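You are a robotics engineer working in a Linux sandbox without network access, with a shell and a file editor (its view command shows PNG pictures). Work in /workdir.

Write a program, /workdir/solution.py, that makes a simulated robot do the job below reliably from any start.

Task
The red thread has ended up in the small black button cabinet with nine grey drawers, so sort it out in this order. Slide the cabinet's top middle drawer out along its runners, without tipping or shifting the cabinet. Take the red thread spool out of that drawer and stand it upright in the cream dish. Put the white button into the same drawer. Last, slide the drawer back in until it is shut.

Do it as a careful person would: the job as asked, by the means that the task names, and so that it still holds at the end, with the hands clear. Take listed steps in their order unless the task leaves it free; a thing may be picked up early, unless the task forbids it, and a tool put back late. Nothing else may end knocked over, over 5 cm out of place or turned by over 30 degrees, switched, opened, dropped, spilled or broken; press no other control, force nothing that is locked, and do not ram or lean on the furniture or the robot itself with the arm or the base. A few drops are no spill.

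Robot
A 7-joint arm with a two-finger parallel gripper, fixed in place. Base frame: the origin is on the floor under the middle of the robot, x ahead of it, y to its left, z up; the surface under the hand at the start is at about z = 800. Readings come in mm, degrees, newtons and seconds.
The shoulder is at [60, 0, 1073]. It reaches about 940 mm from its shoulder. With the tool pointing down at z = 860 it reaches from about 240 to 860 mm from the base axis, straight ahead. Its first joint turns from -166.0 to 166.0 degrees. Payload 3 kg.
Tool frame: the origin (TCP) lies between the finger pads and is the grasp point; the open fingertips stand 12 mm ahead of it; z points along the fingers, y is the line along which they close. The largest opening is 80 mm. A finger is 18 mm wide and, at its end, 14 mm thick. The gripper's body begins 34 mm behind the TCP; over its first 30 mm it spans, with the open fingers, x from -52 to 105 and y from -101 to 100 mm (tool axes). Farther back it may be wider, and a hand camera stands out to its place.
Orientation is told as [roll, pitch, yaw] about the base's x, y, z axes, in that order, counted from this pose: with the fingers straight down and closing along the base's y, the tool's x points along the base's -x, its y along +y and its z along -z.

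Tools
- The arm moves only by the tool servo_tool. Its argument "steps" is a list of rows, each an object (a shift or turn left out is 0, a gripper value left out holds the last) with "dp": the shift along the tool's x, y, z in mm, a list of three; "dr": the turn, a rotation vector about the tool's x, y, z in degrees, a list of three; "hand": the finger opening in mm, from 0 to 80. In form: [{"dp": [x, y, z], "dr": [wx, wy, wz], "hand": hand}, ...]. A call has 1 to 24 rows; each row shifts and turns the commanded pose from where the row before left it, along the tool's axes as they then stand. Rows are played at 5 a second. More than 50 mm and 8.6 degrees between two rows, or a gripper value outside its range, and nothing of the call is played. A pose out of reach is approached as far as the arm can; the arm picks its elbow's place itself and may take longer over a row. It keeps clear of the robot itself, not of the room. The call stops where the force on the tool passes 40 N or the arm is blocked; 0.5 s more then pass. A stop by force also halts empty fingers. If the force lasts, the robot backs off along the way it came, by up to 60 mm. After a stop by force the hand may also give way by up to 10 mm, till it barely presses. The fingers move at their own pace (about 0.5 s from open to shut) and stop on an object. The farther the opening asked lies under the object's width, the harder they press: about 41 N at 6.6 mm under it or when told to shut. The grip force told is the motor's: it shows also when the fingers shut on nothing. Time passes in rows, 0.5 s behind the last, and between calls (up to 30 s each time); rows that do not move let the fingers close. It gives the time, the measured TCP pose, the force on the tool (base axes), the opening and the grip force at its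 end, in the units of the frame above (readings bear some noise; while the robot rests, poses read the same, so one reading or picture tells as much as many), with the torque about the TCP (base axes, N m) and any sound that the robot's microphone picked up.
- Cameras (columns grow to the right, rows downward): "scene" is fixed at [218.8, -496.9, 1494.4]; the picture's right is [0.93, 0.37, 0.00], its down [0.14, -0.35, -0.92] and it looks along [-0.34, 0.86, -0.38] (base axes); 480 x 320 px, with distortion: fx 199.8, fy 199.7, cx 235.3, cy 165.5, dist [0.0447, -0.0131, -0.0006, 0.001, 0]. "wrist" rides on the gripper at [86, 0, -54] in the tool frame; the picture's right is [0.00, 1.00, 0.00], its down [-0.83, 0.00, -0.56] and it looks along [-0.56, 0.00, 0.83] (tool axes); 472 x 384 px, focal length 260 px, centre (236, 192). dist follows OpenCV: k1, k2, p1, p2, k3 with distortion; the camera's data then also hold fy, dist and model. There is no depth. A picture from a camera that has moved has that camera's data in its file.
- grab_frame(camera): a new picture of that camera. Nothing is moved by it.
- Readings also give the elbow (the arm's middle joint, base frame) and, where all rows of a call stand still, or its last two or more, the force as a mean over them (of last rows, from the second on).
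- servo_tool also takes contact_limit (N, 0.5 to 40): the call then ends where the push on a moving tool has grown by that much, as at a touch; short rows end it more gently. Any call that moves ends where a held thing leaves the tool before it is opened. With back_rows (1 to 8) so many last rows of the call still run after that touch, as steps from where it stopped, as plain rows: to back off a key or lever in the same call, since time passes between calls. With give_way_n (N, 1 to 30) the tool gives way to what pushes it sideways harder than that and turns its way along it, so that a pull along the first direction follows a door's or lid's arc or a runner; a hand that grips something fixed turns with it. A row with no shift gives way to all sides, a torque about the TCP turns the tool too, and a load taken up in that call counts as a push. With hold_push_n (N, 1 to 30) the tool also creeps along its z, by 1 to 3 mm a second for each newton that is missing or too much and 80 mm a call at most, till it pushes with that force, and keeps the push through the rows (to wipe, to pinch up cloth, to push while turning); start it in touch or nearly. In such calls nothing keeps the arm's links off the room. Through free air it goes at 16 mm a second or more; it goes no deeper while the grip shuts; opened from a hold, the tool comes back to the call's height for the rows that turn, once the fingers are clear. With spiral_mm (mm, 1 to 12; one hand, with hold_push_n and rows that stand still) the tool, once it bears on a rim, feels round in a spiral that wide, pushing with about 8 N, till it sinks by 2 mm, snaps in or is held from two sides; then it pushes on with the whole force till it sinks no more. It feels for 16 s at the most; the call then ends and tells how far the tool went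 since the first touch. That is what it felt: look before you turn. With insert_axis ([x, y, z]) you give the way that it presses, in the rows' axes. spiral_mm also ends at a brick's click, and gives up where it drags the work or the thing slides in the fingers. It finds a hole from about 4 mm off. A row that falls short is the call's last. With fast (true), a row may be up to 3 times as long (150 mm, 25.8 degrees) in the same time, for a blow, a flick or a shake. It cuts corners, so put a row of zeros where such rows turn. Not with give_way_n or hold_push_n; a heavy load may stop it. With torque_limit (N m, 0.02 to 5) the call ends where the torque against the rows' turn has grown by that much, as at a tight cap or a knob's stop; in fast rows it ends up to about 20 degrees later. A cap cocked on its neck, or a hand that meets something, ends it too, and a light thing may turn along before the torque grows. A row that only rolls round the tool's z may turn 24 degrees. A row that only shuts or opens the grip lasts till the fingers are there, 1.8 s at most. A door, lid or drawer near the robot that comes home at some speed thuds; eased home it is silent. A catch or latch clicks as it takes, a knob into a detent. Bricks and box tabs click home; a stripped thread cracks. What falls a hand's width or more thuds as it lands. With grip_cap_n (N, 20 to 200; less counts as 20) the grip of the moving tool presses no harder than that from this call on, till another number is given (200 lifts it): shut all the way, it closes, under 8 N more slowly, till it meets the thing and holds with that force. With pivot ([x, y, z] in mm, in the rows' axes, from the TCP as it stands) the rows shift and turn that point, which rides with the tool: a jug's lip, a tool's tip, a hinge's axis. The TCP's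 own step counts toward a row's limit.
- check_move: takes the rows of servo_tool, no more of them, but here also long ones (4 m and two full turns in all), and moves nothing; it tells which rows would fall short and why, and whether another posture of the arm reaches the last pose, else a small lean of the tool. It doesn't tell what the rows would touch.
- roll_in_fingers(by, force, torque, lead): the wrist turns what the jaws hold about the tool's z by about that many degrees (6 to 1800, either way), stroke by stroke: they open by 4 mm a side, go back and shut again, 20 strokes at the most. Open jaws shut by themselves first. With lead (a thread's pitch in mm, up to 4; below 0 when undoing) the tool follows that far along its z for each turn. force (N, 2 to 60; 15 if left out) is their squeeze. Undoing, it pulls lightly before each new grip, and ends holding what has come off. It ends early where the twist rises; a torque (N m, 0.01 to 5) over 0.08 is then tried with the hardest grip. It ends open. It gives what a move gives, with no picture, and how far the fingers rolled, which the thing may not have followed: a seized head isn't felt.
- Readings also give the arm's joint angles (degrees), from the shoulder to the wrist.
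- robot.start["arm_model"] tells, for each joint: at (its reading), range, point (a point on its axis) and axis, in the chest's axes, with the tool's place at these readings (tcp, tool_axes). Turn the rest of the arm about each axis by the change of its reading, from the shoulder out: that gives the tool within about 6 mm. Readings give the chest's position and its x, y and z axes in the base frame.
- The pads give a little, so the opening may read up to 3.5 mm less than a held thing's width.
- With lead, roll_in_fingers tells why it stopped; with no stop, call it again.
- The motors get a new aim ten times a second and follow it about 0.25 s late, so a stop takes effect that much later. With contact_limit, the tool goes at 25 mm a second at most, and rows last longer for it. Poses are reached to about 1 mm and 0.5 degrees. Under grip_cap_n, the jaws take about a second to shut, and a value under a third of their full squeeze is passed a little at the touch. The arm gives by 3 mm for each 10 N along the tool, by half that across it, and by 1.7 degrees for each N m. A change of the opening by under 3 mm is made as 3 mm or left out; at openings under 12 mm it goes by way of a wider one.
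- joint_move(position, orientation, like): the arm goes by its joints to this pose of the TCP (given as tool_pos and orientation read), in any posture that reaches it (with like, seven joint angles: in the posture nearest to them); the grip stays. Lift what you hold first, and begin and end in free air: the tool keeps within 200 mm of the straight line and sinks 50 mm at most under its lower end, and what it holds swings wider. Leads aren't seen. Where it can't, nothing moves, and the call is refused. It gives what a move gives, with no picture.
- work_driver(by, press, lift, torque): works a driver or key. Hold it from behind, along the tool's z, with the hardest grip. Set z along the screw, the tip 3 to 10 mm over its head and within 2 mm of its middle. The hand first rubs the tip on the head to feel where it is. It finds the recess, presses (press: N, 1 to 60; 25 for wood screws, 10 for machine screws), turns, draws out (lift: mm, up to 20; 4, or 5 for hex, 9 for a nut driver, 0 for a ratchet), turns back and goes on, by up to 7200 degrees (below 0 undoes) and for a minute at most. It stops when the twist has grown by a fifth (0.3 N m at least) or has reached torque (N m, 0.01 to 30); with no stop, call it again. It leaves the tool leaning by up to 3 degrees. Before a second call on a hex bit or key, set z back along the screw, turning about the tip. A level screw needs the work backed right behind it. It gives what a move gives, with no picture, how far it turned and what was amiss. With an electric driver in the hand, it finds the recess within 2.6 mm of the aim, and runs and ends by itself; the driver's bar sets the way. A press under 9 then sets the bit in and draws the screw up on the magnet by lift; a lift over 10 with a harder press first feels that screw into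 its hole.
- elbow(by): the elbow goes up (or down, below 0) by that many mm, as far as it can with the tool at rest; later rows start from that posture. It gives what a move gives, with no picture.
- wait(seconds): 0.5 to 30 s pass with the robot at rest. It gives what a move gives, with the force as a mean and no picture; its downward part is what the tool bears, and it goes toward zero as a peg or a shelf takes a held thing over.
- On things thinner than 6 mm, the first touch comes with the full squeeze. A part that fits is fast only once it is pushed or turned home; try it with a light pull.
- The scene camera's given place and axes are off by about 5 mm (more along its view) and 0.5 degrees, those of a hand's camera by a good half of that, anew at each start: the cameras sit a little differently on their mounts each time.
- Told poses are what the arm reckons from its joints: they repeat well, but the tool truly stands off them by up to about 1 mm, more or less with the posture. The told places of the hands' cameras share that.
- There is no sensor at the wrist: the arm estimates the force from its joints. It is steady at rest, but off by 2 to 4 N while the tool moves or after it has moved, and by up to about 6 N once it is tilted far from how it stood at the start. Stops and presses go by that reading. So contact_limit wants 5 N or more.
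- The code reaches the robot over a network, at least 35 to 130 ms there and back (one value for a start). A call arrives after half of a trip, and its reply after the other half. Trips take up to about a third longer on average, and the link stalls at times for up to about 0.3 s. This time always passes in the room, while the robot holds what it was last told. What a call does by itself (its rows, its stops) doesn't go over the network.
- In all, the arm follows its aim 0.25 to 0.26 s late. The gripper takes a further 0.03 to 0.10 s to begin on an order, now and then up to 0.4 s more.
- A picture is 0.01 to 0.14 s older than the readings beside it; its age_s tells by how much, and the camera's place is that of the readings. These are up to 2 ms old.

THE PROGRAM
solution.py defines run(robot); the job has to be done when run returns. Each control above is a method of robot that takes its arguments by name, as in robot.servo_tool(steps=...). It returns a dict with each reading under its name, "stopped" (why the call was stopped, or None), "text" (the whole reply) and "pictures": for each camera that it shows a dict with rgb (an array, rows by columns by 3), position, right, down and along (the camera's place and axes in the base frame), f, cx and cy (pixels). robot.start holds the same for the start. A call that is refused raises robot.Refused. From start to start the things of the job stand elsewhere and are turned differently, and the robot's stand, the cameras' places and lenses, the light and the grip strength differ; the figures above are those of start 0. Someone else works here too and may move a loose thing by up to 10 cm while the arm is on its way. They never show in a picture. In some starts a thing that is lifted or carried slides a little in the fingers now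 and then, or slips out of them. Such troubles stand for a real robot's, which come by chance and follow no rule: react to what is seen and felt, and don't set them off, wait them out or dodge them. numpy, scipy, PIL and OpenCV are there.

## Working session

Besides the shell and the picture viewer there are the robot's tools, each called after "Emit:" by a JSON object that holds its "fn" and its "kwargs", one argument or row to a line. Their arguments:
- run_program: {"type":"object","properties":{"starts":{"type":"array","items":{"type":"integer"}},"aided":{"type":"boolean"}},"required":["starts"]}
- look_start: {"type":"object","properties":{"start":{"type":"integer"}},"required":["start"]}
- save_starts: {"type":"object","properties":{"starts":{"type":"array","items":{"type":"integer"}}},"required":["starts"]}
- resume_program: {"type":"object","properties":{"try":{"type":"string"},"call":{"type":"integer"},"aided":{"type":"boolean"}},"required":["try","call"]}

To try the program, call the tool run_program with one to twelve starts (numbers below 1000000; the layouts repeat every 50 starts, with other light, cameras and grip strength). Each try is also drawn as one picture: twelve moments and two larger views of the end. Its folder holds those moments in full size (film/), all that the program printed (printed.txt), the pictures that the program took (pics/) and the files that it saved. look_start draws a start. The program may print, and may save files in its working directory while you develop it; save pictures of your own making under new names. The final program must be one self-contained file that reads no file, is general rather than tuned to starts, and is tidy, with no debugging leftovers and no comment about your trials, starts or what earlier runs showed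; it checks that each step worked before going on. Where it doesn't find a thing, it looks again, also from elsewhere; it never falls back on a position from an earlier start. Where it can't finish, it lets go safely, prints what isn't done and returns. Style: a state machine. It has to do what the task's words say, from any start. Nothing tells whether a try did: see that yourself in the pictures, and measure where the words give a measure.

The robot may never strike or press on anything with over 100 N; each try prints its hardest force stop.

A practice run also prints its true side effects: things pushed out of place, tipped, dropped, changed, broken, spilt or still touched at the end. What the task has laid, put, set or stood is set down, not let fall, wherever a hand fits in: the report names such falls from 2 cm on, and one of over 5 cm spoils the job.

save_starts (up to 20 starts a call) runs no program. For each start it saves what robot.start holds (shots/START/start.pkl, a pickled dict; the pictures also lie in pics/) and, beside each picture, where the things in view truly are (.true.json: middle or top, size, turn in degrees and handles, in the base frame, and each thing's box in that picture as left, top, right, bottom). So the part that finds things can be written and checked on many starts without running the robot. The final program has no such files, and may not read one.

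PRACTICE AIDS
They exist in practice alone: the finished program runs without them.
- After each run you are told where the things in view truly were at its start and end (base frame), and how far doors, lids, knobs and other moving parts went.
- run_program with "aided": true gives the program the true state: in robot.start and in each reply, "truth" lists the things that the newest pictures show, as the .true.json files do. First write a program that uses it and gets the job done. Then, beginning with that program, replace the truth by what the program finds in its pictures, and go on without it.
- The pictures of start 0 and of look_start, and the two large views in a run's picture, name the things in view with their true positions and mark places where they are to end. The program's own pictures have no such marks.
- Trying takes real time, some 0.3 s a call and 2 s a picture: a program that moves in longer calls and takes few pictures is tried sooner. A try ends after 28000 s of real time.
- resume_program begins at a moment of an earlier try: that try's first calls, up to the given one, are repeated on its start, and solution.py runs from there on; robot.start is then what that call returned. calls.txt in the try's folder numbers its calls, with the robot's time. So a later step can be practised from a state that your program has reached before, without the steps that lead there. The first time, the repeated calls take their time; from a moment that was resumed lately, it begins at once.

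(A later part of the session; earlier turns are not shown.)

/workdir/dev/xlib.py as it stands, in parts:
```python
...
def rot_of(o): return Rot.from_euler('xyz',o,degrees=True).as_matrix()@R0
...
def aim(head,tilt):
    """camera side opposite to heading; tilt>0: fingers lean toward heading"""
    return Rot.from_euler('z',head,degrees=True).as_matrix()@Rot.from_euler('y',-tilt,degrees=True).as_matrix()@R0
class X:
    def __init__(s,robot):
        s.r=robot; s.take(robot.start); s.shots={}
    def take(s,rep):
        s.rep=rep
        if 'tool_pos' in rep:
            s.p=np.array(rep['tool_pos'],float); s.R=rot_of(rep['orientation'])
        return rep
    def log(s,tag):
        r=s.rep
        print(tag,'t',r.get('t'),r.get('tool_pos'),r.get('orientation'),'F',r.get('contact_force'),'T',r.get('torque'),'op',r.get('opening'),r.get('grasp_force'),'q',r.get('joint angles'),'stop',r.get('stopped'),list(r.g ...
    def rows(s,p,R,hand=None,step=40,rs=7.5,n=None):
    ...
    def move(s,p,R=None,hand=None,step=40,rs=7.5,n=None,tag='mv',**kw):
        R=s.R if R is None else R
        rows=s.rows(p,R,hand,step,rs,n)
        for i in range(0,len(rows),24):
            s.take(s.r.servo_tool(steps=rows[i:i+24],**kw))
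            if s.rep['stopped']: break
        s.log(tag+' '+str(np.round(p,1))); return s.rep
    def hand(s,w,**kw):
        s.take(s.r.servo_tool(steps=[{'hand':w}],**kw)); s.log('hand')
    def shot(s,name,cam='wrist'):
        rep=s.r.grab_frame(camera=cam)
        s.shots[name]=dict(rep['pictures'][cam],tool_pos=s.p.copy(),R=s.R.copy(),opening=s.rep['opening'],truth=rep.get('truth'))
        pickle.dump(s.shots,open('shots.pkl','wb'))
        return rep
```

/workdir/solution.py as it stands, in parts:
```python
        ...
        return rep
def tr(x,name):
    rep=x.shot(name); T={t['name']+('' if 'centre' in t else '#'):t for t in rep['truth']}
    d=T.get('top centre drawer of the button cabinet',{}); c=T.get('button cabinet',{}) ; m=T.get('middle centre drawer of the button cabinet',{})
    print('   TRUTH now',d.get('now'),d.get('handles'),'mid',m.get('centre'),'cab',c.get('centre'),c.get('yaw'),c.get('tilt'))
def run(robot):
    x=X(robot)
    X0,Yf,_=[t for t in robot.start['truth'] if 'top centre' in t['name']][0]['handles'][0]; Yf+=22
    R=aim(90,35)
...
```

Emit:
{"fn": "run_program", "kwargs": {
  "starts": [25,0],
  "aided": true
}}

```text
start 25: the program ran to its end; ended at 40 s after 53 calls; force stops 0; side effects: none; picture: runs/006_start25/film.png
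truly, at the start (base frame, mm): top centre drawer of the button cabinet middle [330.0, 668.0, 987.0], slid to 0.0 (shut 0.0, open 115.0); button dish top [294.0, 454.0, 806.0], turned -116.0 degrees; button middle [238.0, 356.0, 802.0], turned 68.0 degrees; top left drawer of the button cabinet middle [231.0, 668.0, 987.0], slid to 0.0 (shut 0.0, open 115.0)
truly, at the end (base frame, mm): top centre drawer of the button cabinet middle [331.0, 669.0, 987.0], slid to 0.0 (shut 0.0, open 115.0); top left drawer of the button cabinet middle [232.0, 670.0, 987.0], slid to 0.0 (shut 0.0, open 115.0); top right drawer of the button cabinet middle [429.0, 669.0, 987.0], slid to 0.0 (shut 0.0, open 115.0); middle centre drawer of the button cabinet middle [331.0, 669.0, 908.0], slid to 0.0 (shut 0.0, open 115.0); button cabinet middle [331.0, 676.0, 920.0], turned -90.0 degrees; middle left drawer of the button cabinet middle [232.0, 670.0, 908.0], slid to 0.0 (shut 0.0, open 115.0); middle right drawer of the button cabinet middle [429.0, 669.0, 908.0], slid to 0.0 (shut 0.0, open 115.0); bottom centre drawer of the button cabinet middle [331.0, 669.0, 830.0], slid to 0.0 (shut 0.0, open 115.0); bottom left drawer of the button cabinet middle [232.0, 670.0, 830.0], slid to 0.0 (shut 0.0, open 115.0); bottom right drawer of the button cabinet middle [429.0, 669.0, 830.0], slid to 0.0 (shut 0.0, open 115.0); button middle [550.0, 370.0, 802.0], turned -90.0 degrees; crochet square middle [625.0, 540.0, 810.0], its own corners [[560.0, 596.0, 810.0], [569.0, 475.0, 810.0], [690.0, 484.0, 810.0], [681.0, 605.0, 810.0]], 100% lying open; basket for finished work middle [700.0, 540.0, 865.0], turned 0.0 degrees
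truly, parts that move: top centre drawer of the button cabinet slides from 0 (shut) to 115 (open) mm: 0 at the start, 0 to 2.2 on the way, 0 at the end; top left drawer of the button cabinet slides from 0 (shut) to 115 (open) mm: 0 at the start, 0 to 0 on the way, 0 at the end; top right drawer of the button cabinet slides from 0 (shut) to 115 (open) mm: 0 at the start, 0 to 0 on the way, 0 at the end; middle centre drawer of the button cabinet slides from 0 (shut) to 115 (open) mm: 0 at the start, 0 to 0 on the way, 0 at the end; middle right drawer of the button cabinet slides from 0 (shut) to 115 (open) mm: 0 at the start, 0 to 0 on the way, 0 at the end; middle left drawer of the button cabinet slides from 0 (shut) to 115 (open) mm: 0 at the start, 0 to 0 on the way, 0 at the end; bottom centre drawer of the button cabinet slides from 0 (shut) to 115 (open) mm: 0 at the start, 0 to 0 on the way, 0 at the end; bottom right drawer of the button cabinet slides from 0 (shut) to 115 (open) mm: 0 at the start, 0 to 0 on the way, 0 at the end
03.] t 32.2 [329.8, 565.7, 1003.3] [0.2, -35.1, 89.8] F [-0.3, -3.9, -3.8] T [0.14, 0.17, 0.24] op 54.7 41.0 q [73.9, 9.6, -8.2, 125.9, 52.5, 18.9, -70.2] stop None []
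   TRUTH now -0.0 [[329.0, 559.0, 1004.0]] mid [330.0, 653.0, 909.0] cab [330.0, 660.0, 921.0] -90.0 0
push 10 [ 330.  570. 1003.] t 33.3 [330.3, 570.1, 1003.6] [0.2, -34.9, 90.3] F [1.1, -3.0, -0.6] T [-0.08, 0.32, 0.37] op 54.7 40.8 q [74.0, 10.2, -8.3, 125.0, 51.5, 19.5, -69.6] stop None []
   TRUTH now -0.0 [[330.0, 563.0, 1004.0]] mid [330.0, 657.0, 909.0] cab [330.0, 664.0, 921.0] -90.0 1
push 7 [ 330.  573. 1003.] t 34.1 [329.4, 574.0, 1002.8] [0.1, -35.1, 90.0] F [-1.1, -2.8, -1.0] T [-0.08, 0.29, 0.01] op 54.7 40.9 q [74.1, 10.7, -8.0, 124.6, 51.8, 18.9, -69.2] stop None []
   TRUTH now -0.0 [[329.0, 567.0, 1004.0]] mid [330.0, 662.0, 909.0] cab [330.0, 669.0, 921.0] -90.0 0
push 4 [ 330.  576. 1003.] t 35.0 [330.8, 575.5, 1003.0] [0.1, -34.9, 90.2] F [-0.3, -1.9, -2.4] T [-0.01, 0.18, 0.04] op 54.7 40.6 q [74.0, 10.9, -8.1, 124.1, 51.4, 19.3, -69.1] stop None []
   TRUTH now -0.0 [[330.0, 568.0, 1004.0]] mid [330.0, 663.0, 909.0] cab [331.0, 670.0, 920.0] -90.0 0
push 2 [ 330.  578. 1003.] t 35.8 [329.5, 577.6, 1002.9] [-0.2, -34.9, 89.9] F [-0.6, -2.8, -1.7] T [-0.12, 0.4, 0.19] op 54.7 40.5 q [74.3, 11.2, -8.1, 124.0, 50.9, 18.7, -68.2] stop None []
   TRUTH now -0.0 [[329.0, 570.0, 1003.0]] mid [330.0, 665.0, 909.0] cab [330.0, 672.0, 920.0] -91.0 0
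push 0 [ 330.  580. 1003.] t 36.7 [330.1, 580.4, 1003.1] [-0.3, -35.0, 90.1] F [-1.4, -4.0, -1.9] T [-0.22, 0.14, 0.0] op 54.7 40.5 q [74.3, 11.5, -8.0, 123.5, 50.9, 18.7, -68.2] stop None []
   TRUTH now -0.0 [[329.0, 573.0, 1004.0]] mid [330.0, 668.0, 909.0] cab [330.0, 675.0, 921.0] -91.0 0
push -2 [ 330.  582. 1003.] t 37.5 [330.1, 581.7, 1003.1] [-0.3, -35.1, 90.1] F [-0.3, -4.6, -1.3] T [-0.01, 0.09, 0.08] op 54.7 40.8 q [74.3, 11.7, -8.0, 123.2, 50.9, 18.7, -68.2] stop None []
   TRUTH now -0.0 [[330.0, 575.0, 1004.0]] mid [330.0, 669.0, 909.0] cab [331.0, 676.0, 921.0] -91.0 0
hand t 39.0 [330.1, 581.6, 1003.0] [-0.3, -35.2, 90.1] F [0.6, -0.6, 1.5] T [-0.05, 0.25, 0.07] op 67.7 0.1 q [74.2, 11.7, -7.9, 123.3, 51.2, 18.6, -68.4] stop None []
mv [ 330.1  547.2 1052.1] t 39.9 [329.6, 547.5, 1051.7] [0.1, -34.7, 89.9] F [0.5, 0.0, 0.8] T [-0.21, 0.23, 0.36] op 67.7 0.1 q [73.9, 2.2, -10.0, 128.6, 41.6, 22.7, -61.0] stop None []
   TRUTH now 0.0 [[330.0, 574.0, 1003.0]] mid [331.0, 669.0, 908.0] cab [331.0, 676.0, 920.0] -90.0 0

start 0: the program ran to its end; ended at 41 s after 53 calls; force stops 0; side effects: none; picture: runs/006_start0/film.png
truly, at the start (base frame, mm): top centre drawer of the button cabinet middle [280.0, 718.0, 987.0], slid to 0.0 (shut 0.0, open 115.0); button dish top [298.0, 512.0, 806.0], turned 45.0 degrees; button middle [261.0, 392.0, 802.0], turned 27.0 degrees
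truly, at the end (base frame, mm): top centre drawer of the button cabinet middle [282.0, 721.0, 987.0], slid to 0.0 (shut 0.0, open 115.0); button dish top [299.0, 478.0, 806.0], turned 51.0 degrees; top left drawer of the button cabinet middle [183.0, 721.0, 987.0], slid to 0.0 (shut 0.0, open 115.0); top right drawer of the button cabinet middle [381.0, 720.0, 987.0], slid to 0.0 (shut 0.0, open 115.0); middle centre drawer of the button cabinet middle [282.0, 721.0, 908.0], slid to 0.0 (shut 0.0, open 115.0); button cabinet middle [282.0, 727.0, 920.0], turned -90.0 degrees; middle left drawer of the button cabinet middle [183.0, 721.0, 908.0], slid to 0.0 (shut 0.0, open 115.0); middle right drawer of the button cabinet middle [381.0, 720.0, 908.0], slid to 0.0 (shut 0.0, open 115.0); bottom centre drawer of the button cabinet middle [282.0, 721.0, 830.0], slid to 0.0 (shut 0.0, open 115.0); bottom left drawer of the button cabinet middle [183.0, 721.0, 830.0], slid to 0.0 (shut 0.0, open 115.0); button dish middle [299.0, 478.0, 813.0], turned 51.0 degrees; bottom right drawer of the button cabinet middle [381.0, 720.0, 830.0], slid to 0.0 (shut 0.0, open 115.0); crochet square middle [575.0, 590.0, 810.0], its own corners [[510.0, 646.0, 810.0], [519.0, 525.0, 810.0], [640.0, 534.0, 810.0], [631.0, 655.0, 810.0]], 100% lying open; basket for finished work middle [650.0, 590.0, 865.0], turned 0.0 degrees; top left chest drawer middle [406.0, 522.0, 643.0], slid to 0.0 (shut 0.0, open 343.0)
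truly, parts that move: top centre drawer of the button cabinet slides from 0 (shut) to 115 (open) mm: 0 at the start, 0 to 7.3 on the way, 0 at the end; top left drawer of the button cabinet slides from 0 (shut) to 115 (open) mm: 0 at the start, 0 to 0 on the way, 0 at the end; top right drawer of the button cabinet slides from 0 (shut) to 115 (open) mm: 0 at the start, 0 to 0 on the way, 0 at the end; middle centre drawer of the button cabinet slides from 0 (shut) to 115 (open) mm: 0 at the start, 0 to 0 on the way, 0 at the end; middle left drawer of the button cabinet slides from 0 (shut) to 115 (open) mm: 0 at the start, 0 to 0 on the way, 0 at the end; middle right drawer of the button cabinet slides from 0 (shut) to 115 (open) mm: 0 at the start, 0 to 0 on the way, 0 at the end; bottom centre drawer of the button cabinet slides from 0 (shut) to 115 (open) mm: 0 at the start, 0 to 0 on the way, 0 at the end; bottom left drawer of the button cabinet slides from 0 (shut) to 115 (open) mm: 0 at the start, 0 to 0 on the way, 0 at the end
.  616. 1003.] t 33.3 [279.9, 615.7, 1004.0] [0.0, -35.4, 90.0] F [0.8, -3.6, -2.6] T [0.21, -0.05, 0.26] op 54.4 40.8 q [68.5, 13.2, 4.0, 122.6, 42.5, 13.8, -56.7] stop None []
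   TRUTH now -0.0 [[279.0, 610.0, 1005.0]] mid [281.0, 704.0, 909.0] cab [281.0, 710.0, 921.0] -91.0 1
push 10 [ 280.  620. 1003.] t 34.3 [279.6, 619.9, 1003.1] [0.0, -35.1, 89.9] F [-0.9, -4.3, -0.8] T [0.09, -0.42, 0.21] op 54.4 40.4 q [68.9, 13.8, 3.6, 121.8, 41.3, 14.2, -55.5] stop None []
   TRUTH now -0.0 [[279.0, 614.0, 1004.0]] mid [281.0, 709.0, 909.0] cab [281.0, 715.0, 920.0] -91.0 0
push 7 [ 280.  623. 1003.] t 35.2 [280.1, 623.2, 1002.0] [0.2, -34.8, 89.9] F [0.5, -3.0, -1.7] T [-0.01, -0.03, 0.36] op 54.4 40.5 q [69.1, 14.4, 3.4, 121.1, 40.6, 14.5, -54.7] stop None []
   TRUTH now -0.0 [[279.0, 617.0, 1003.0]] mid [281.0, 712.0, 908.0] cab [281.0, 719.0, 920.0] -91.0 0
push 4 [ 280.  626. 1003.] t 36.0 [280.4, 625.6, 1003.1] [0.2, -34.6, 90.0] F [-0.2, -3.4, -1.7] T [-0.14, -0.27, 0.15] op 54.4 40.8 q [69.4, 14.6, 2.9, 120.6, 39.5, 15.1, -53.7] stop None []
   TRUTH now -0.0 [[279.0, 619.0, 1004.0]] mid [281.0, 714.0, 909.0] cab [281.0, 721.0, 921.0] -91.0 0
push 2 [ 280.  628. 1003.] t 36.9 [280.1, 628.1, 1002.6] [0.1, -35.1, 89.9] F [1.7, -1.2, -2.9] T [-0.04, -0.15, 0.29] op 54.4 40.8 q [69.1, 15.0, 3.5, 120.3, 40.5, 14.4, -54.5] stop None []
   TRUTH now -0.0 [[279.0, 622.0, 1003.0]] mid [281.0, 717.0, 909.0] cab [281.0, 724.0, 920.0] -91.0 0
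push 0 [ 280.  630. 1003.] t 37.7 [279.8, 630.5, 1004.2] [0.1, -35.0, 89.8] F [1.3, -2.2, -1.5] T [-0.21, -0.13, 0.07] op 54.4 40.7 q [69.5, 15.1, 3.1, 119.9, 39.6, 14.6, -53.4] stop None []
   TRUTH now -0.0 [[279.0, 624.0, 1005.0]] mid [281.0, 718.0, 909.0] cab [281.0, 725.0, 921.0] -91.0 1
push -2 [ 280.  632. 1003.] t 38.5 [280.5, 631.8, 1003.4] [0.1, -35.1, 90.2] F [1.7, -1.8, -1.5] T [0.03, 0.14, 0.18] op 54.4 40.2 q [69.2, 15.4, 3.4, 119.5, 39.9, 14.8, -54.1] stop None []
   TRUTH now -0.0 [[279.0, 626.0, 1004.0]] mid [281.0, 720.0, 909.0] cab [281.0, 727.0, 921.0] -91.0 1
hand t 40.4 [280.7, 631.4, 1003.5] [0.1, -35.0, 90.2] F [-0.4, 0.2, 2.6] T [-0.07, 0.13, 0.23] op 68.4 0.0 q [69.1, 15.4, 3.5, 119.5, 39.8, 14.9, -54.1] stop None []
mv [ 280.7  597.  1052.6] t 41.4 [279.1, 598.4, 1050.4] [-1.2, -34.9, 91.0] F [1.1, -1.2, 1.5] T [0.02, 0.28, 0.39] op 68.4 0.0 q [69.6, 6.1, 1.3, 125.3, 34.4, 18.0, -49.8] stop None []
   TRUTH now 0.0 [[281.0, 625.0, 1003.0]] mid [282.0, 721.0, 908.0] cab [282.0, 727.0, 920.0] -90.0 0
```

View /workdir/dev/m.png

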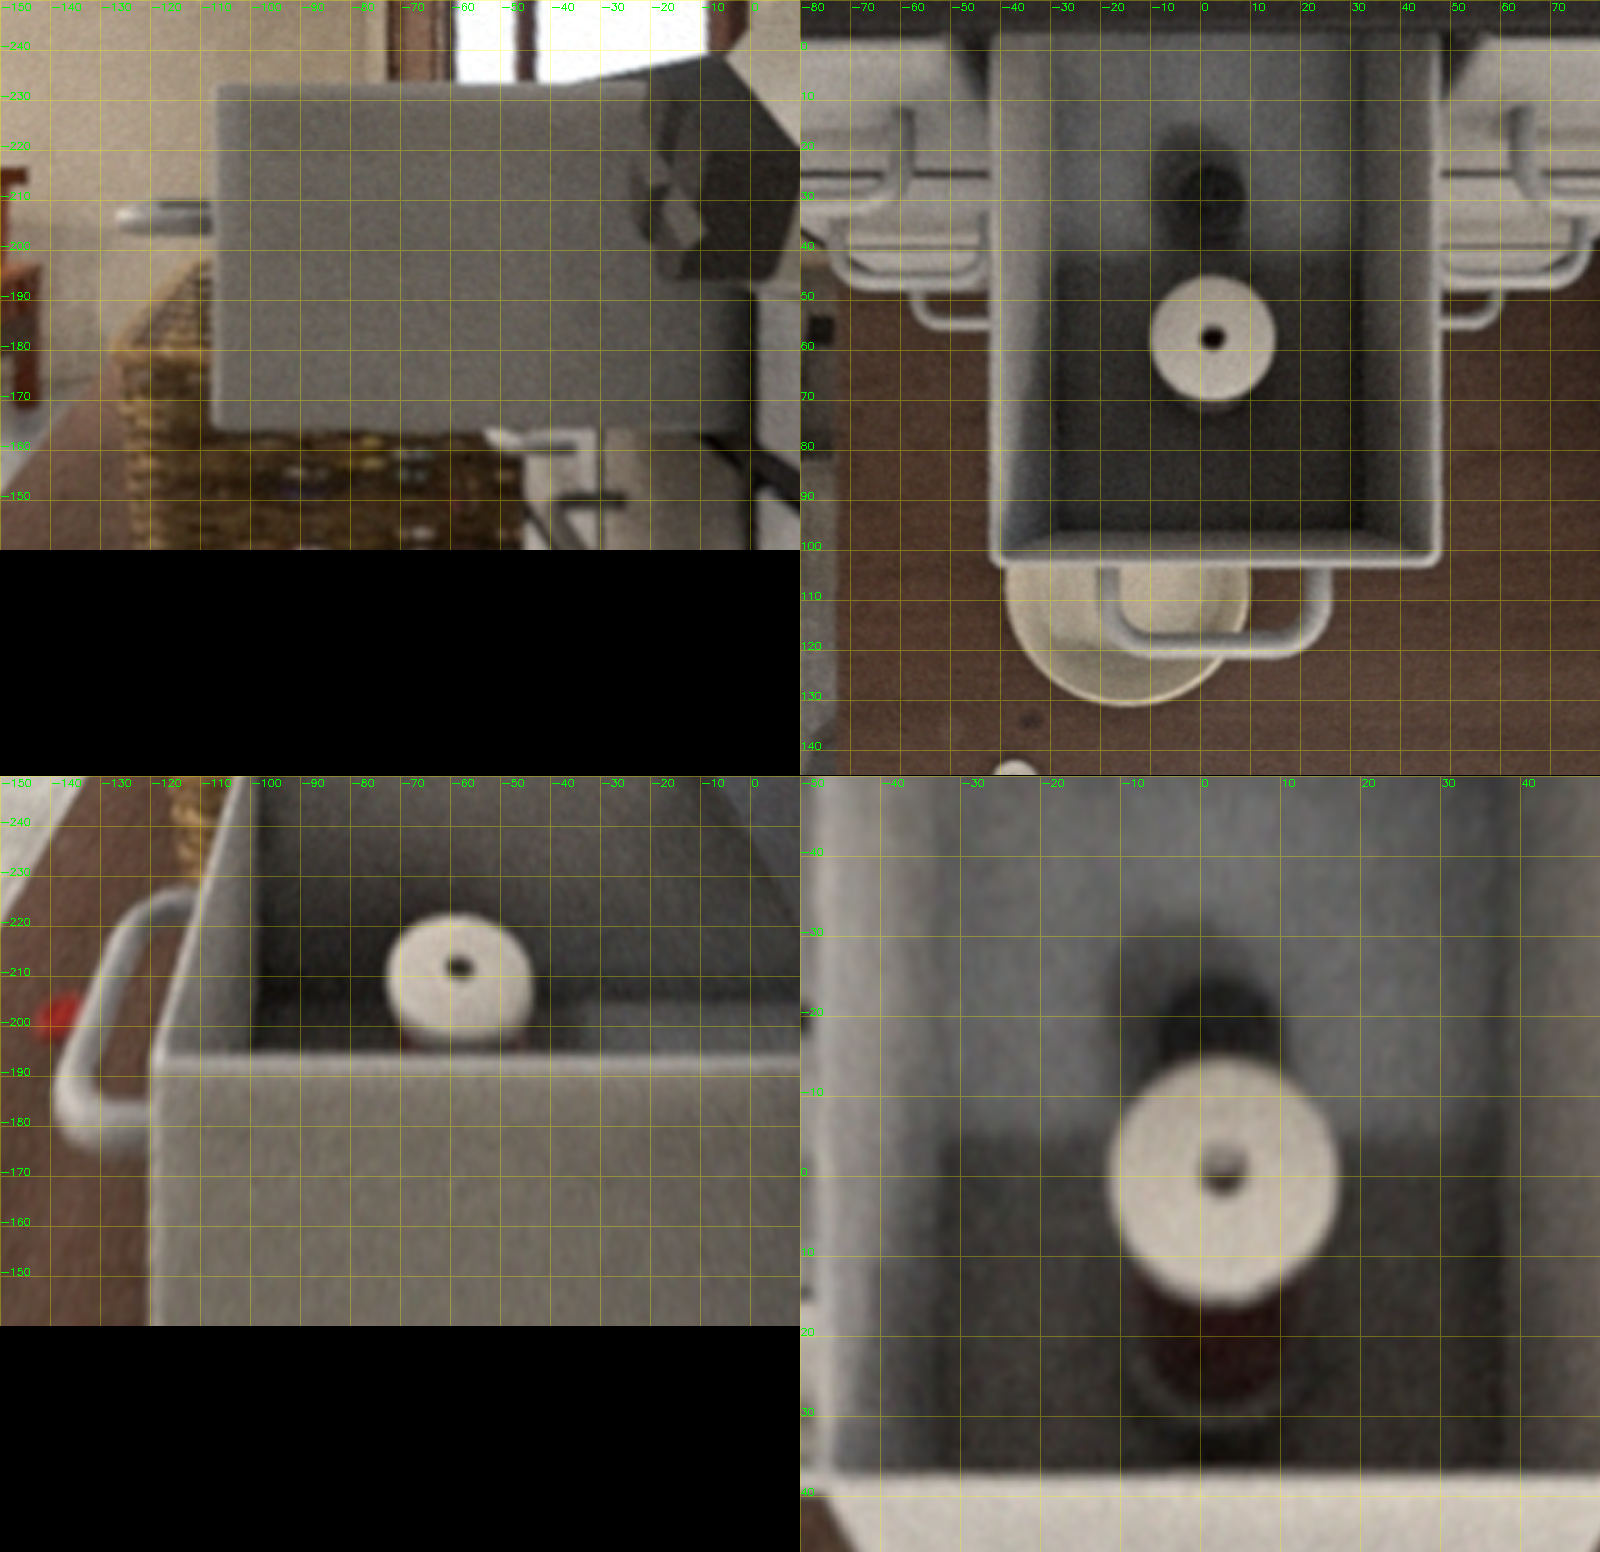

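```bash
cd /workdir; for s in 25 0; do python3 - <<E
import re
L=open('runs/006_start$s/printed.txt').read().split('\n')
for l in L:
    if 'TRUTH' in l: print('      ',l.replace('.0,',',').replace('.0]',']')[9:])
    else:
        m=re.match(r'(\S+ \S+).* t \S+ (\[.*?\]) (\[.*?\]) F (\[.*?\]) T (\[.*?\])',l)
        if m: print(*m.groups(),end='')
E
done | head -34
```

```text
mv [ [330.0, 439.3, 1199.9] [0.1, -10.1, 90.0] [0.1, 0.0, 1.0] [-0.05, 0.11, 0.18]mv [ [330.4, 545.3, 1052.2] [0.2, -35.0, 89.9] [0.9, -2.0, 1.1] [0.02, 0.08, 0.06]mv [ [329.8, 580.5, 1002.1] [-0.3, -34.6, 90.1] [-0.2, 0.5, 1.3] [-0.15, 0.1, 0.16]       now 0.0 [[330, 573, 1003]] mid [330, 668, 908] cab [330, 675, 920] -90.0 0
       now 0.0 [[330, 573, 1003]] mid [330, 668, 908] cab [330, 675, 920] -90.0 0
pull 2 [330.0, 579.0, 1002.1] [-0.3, -35.2, 90.1] [1.0, 3.7, 1.0] [-0.26, 0.16, 0.13]       now 1.2 [[330, 572, 1003]] mid [330, 668, 908] cab [330, 675, 920] -90.0 0
pull 4 [329.5, 575.5, 1002.0] [-0.3, -35.0, 90.2] [0.5, 4.1, -1.4] [-0.19, -0.21, 0.11]       now 1.7 [[329, 568, 1003]] mid [329, 665, 908] cab [329, 672, 920] -90.0 0
pull 6 [330.4, 574.2, 1002.4] [-0.3, -34.8, 90.5] [-0.3, 2.4, -4.4] [-0.15, -0.17, 0.38]       now 1.7 [[330, 567, 1003]] mid [330, 664, 908] cab [330, 671, 920] -90.0 0
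pull 10 [330.4, 570.2, 1003.0] [-0.3, -34.8, 90.3] [0.2, 2.9, -6.3] [-0.4, -0.36, 0.35]       now 1.7 [[330, 563, 1004]] mid [330, 660, 909] cab [330, 666, 921] -90.0 0
pull 20 [329.7, 559.6, 1002.7] [-0.2, -35.0, 90.0] [-1.1, 2.0, -5.7] [-0.21, -0.37, 0.22]       now 1.8 [[329, 553, 1003]] mid [330, 649, 909] cab [330, 656, 920] -90.0 0
pull 60 [329.4, 520.8, 1003.8] [-0.1, -35.1, 89.9] [0.0, 2.6, -4.6] [-0.57, -0.32, 0.21]       now 1.9 [[329, 514, 1004]] mid [330, 610, 909] cab [330, 617, 921] -90.0 1
pull 90 [330.0, 490.3, 1002.4] [0.0, -35.3, 90.0] [-0.1, 3.6, -7.3] [-0.18, -0.39, 0.38]       now 2.0 [[330, 483, 1003]] mid [330, 580, 908] cab [330, 587, 920] -90.0 0
pull 100 [330.3, 479.7, 1002.6] [0.1, -35.1, 90.3] [-1.6, 2.4, -5.3] [-0.33, -0.77, 0.14]       now 2.0 [[330, 472, 1003]] mid [330, 569, 909] cab [330, 576, 920] -90.0 0
pull 104 [329.7, 476.4, 1003.3] [0.2, -34.9, 89.7] [-0.4, 0.4, -5.5] [-0.27, -0.41, 0.34]       now 2.1 [[329, 469, 1004]] mid [330, 566, 909] cab [330, 573, 921] -90.0 0
pull 108 [330.7, 471.9, 1003.0] [0.2, -34.9, 89.8] [0.3, 1.9, -7.4] [-0.14, -0.11, 0.18]       now 2.1 [[330, 465, 1004]] mid [331, 561, 909] cab [331, 568, 920] -90.0 0
pull 112 [329.6, 468.3, 1002.7] [0.2, -34.8, 89.6] [-0.2, 1.6, -6.5] [-0.07, -0.1, 0.13]       now 2.1 [[329, 461, 1003]] mid [330, 558, 909] cab [330, 565, 920] -90.0 0
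pull 116 [330.2, 462.9, 1002.9] [0.2, -35.1, 90.0] [-0.4, 3.3, -5.3] [-0.5, -0.44, 0.01]       now 2.2 [[330, 456, 1003]] mid [330, 553, 909] cab [330, 560, 920] -90.0 0
pull 120 [329.6, 460.3, 1003.8] [0.2, -35.0, 90.1] [-0.6, 1.5, -6.9] [-0.28, -0.15, 0.13]       now 2.2 [[329, 453, 1004]] mid [329, 550, 909] cab [329, 557, 921] -90.0 1
push 70 [329.9, 508.1, 1004.9] [0.2, -35.1, 89.4] [-0.4, -5.5, -0.8] [0.18, 0.03, -0.15]       now 1.1 [[329, 501, 1006]] mid [331, 596, 910] cab [331, 603, 921] -91.0 1
push 20 [330.1, 560.6, 1002.7] [0.2, -35.1, 89.8] [0.6, -2.3, -4.6] [-0.25, -0.04, -0.02]       now -0.0 [[330, 553, 1003]] mid [330, 648, 909] cab [331, 655, 920] -90.0 0
push 14 [329.8, 565.7, 1003.3] [0.2, -35.1, 89.8] [-0.3, -3.9, -3.8] [0.14, 0.17, 0.24]       now -0.0 [[329, 559, 1004]] mid [330, 653, 909] cab [330, 660, 921] -90.0 0
push 10 [330.3, 570.1, 1003.6] [0.2, -34.9, 90.3] [1.1, -3.0, -0.6] [-0.08, 0.32, 0.37]       now -0.0 [[330, 563, 1004]] mid [330, 657, 909] cab [330, 664, 921] -90.0 1
push 7 [329.4, 574.0, 1002.8] [0.1, -35.1, 90.0] [-1.1, -2.8, -1.0] [-0.08, 0.29, 0.01]       now -0.0 [[329, 567, 1004]] mid [330, 662, 909] cab [330, 669, 921] -90.0 0
push 4 [330.8, 575.5, 1003.0] [0.1, -34.9, 90.2] [-0.3, -1.9, -2.4] [-0.01, 0.18, 0.04]       now -0.0 [[330, 568, 1004]] mid [330, 663, 909] cab [331, 670, 920] -90.0 0
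push 2 [329.5, 577.6, 1002.9] [-0.2, -34.9, 89.9] [-0.6, -2.8, -1.7] [-0.12, 0.4, 0.19]       now -0.0 [[329, 570, 1003]] mid [330, 665, 909] cab [330, 672, 920] -91.0 0
push 0 [330.1, 580.4, 1003.1] [-0.3, -35.0, 90.1] [-1.4, -4.0, -1.9] [-0.22, 0.14, 0.0]       now -0.0 [[329, 573, 1004]] mid [330, 668, 909] cab [330, 675, 921] -91.0 0
push -2 [330.1, 581.7, 1003.1] [-0.3, -35.1, 90.1] [-0.3, -4.6, -1.3] [-0.01, 0.09, 0.08]       now -0.0 [[330, 575, 1004]] mid [330, 669, 909] cab [331, 676, 921] -91.0 0
mv [ [329.6, 547.5, 1051.7] [0.1, -34.7, 89.9] [0.5, 0.0, 0.8] [-0.21, 0.23, 0.36]       now 0.0 [[330, 574, 1003]] mid [331, 669, 908] cab [331, 676, 920] -90.0 0
mv [ [279.5, 490.4, 1200.2] [0.1, -10.1, 90.2] [-0.7, -0.8, 1.4] [0.1, -0.2, 0.26]mv [ [281.0, 595.1, 1053.1] [-0.2, -34.9, 90.0] [-0.7, -1.6, 1.5] [-0.05, 0.12, 0.16]mv [ [280.7, 630.0, 1001.4] [-0.2, -34.8, 90.1] [-0.8, 0.8, 1.9] [0.0, -0.01, 0.11]       now 0.0 [[280, 623, 1003]] mid [280, 718, 908] cab [280, 725, 920] -90.0 0
       now 0.0 [[280, 623, 1003]] mid [280, 718, 908] cab [280, 725, 920] -90.0 0
pull 2 [280.1, 628.0, 1001.4] [-0.3, -35.1, 90.0] [1.4, 0.9, -2.9] [-0.1, -0.07, -0.02]       now 1.2 [[279, 621, 1003]] mid [280, 718, 908] cab [280, 724, 920] -90.0 0
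pull 4 [279.3, 626.4, 1001.5] [-0.2, -34.8, 89.9] [1.1, 1.2, -7.2] [-0.1, -0.24, 0.02]       now 1.2 [[278, 620, 1003]] mid [279, 716, 908] cab [279, 723, 920] -90.0 0
pull 6 [280.1, 624.7, 1003.0] [-0.2, -34.7, 90.6] [-0.1, 1.3, -7.5] [-0.13, -0.15, 0.29]       now 1.3 [[279, 618, 1004]] mid [279, 714, 909] cab [279, 721, 921] -90.0 0
pull 10 [280.1, 619.0, 1006.5] [-0.2, -35.5, 90.1] [-0.3, -0.5, -5.3] [-0.06, -0.51, 0.43]       now 1.4 [[279, 613, 1008]] mid [279, 706, 911] cab [279, 713, 922] -90.0 2
pull 20 [279.5, 610.1, 1001.9] [0.4, -34.8, 89.8] [-0.4, 2.0, -6.0] [-0.26, -0.44, 0.38]       now 1.4 [[279, 604, 1003]] mid [279, 700, 908] cab [279, 707, 920] -90.0 0
pull 60 [279.6, 570.0, 1003.6] [0.8, -35.3, 89.2] [-0.1, -0.7, -6.7] [-0.01, -0.54, 0.31]       now 1.7 [[279, 564, 1005]] mid [280, 659, 909] cab [280, 666, 921] -91.0 1
pull 90 [280.2, 540.1, 1003.7] [0.9, -34.9, 89.4] [0.2, 0.2, -7.2] [0.0, -0.03, 0.2]       now 2.8 [[279, 534, 1005]] mid [280, 631, 909] cab [280, 638, 921] -90.0 1
```

```bash
cd /workdir; python3 - <<'E'
s=open('dev/xlib.py').read()
s=s.replace("""        s.r=robot; s.take(robot.start); s.shots={}
    def take(s,rep):
        s.rep=rep
        if 'tool_pos' in rep:
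            s.p=np.array(rep['tool_pos'],float); s.R=rot_of(rep['orientation'])
        return rep""","""        s.r=robot; s.take(robot.start); s.shots={}; s.p=s.mp.copy(); s.R=s.mR.copy()
    def take(s,rep):
        s.rep=rep
        if 'tool_pos' in rep:
            s.mp=np.array(rep['tool_pos'],float); s.mR=rot_of(rep['orientation'])
        return rep""")
s=s.replace("""        s.log(tag+' '+str(np.round(p,1))); return s.rep""","""        if s.rep['stopped']: s.p,s.R=s.mp.copy(),s.mR.copy()
        else: s.p,s.R=np.array(p,float),R
        s.log(tag); return s.rep""")
s=s.replace("""print(tag,'t',r.get('t'),r.get('tool_pos'),r.get('orientation'),'F',r.get('contact_force'),'T',r.get('torque'),'op',r.get('opening'),r.get('grasp_force'),'q',r.get('joint angles'),'stop',r.get('stopped'),list(r.get('pictures',{})))""",
"""print(tag,'t',r.get('t'),r.get('tool_pos'),'err',(s.mp-s.p).round(1),np.degrees(Rot.from_matrix(s.mR@s.R.T).as_rotvec()).round(1),'F',r.get('contact_force'),'op',r.get('opening'),r.get('stopped') or '')""")
s=s.replace("tool_pos=s.p.copy(),R=s.R.copy()","tool_pos=s.mp.copy(),R=s.mR.copy()")
s+='''
def tr(x,name):
    rep=x.shot(name); T={t['name']+('' if 'centre' in t else '#'):t for t in rep['truth']}
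    d=T.get('top centre drawer of the button cabinet',{}); c=T.get('button cabinet',{}) ; m=T.get('middle centre drawer of the button cabinet',{})
    print('   TRUTH now',d.get('now'),d.get('handles'),'cab',c.get('centre'),c.get('yaw'),c.get('tilt'))
    return T
'''
open('dev/xlib.py','w').write(s)
E
cat > dev/e4.py <<'E'
def run(robot):
    x=X(robot)
    X0,Yf,_=[t for t in robot.start['truth'] if 'top centre' in t['name']][0]['handles'][0]; Yf+=22
    R=aim(90,35)
    x.move([X0,Yf-155,1200],aim(90,10))
    h=np.array([X0,Yf-15,1003.])
    x.move(h-60*R[:,2],R,hand=68)
    for bias in (1,2,3):
        T=tr(x,'a'); h=np.array(T['top centre drawer of the button cabinet']['handles'][0])+[0,7,0]
        x.move(h,R,step=15)
        x.hand(0)
        x.move(h+[0,0,-bias],R,tag='press %g'%bias)
        x.move(h+[0,-105,-bias],R,step=5,tag='pull'); tr(x,'p')
        x.move(h+[0,0,-bias],R,step=5,tag='push'); tr(x,'q')
        x.hand(68)
        x.move(h-60*R[:,2],R)
    tr(x,'e')
E
cat dev/xlib.py dev/e4.py > solution.py
```

```text
(no output)
```

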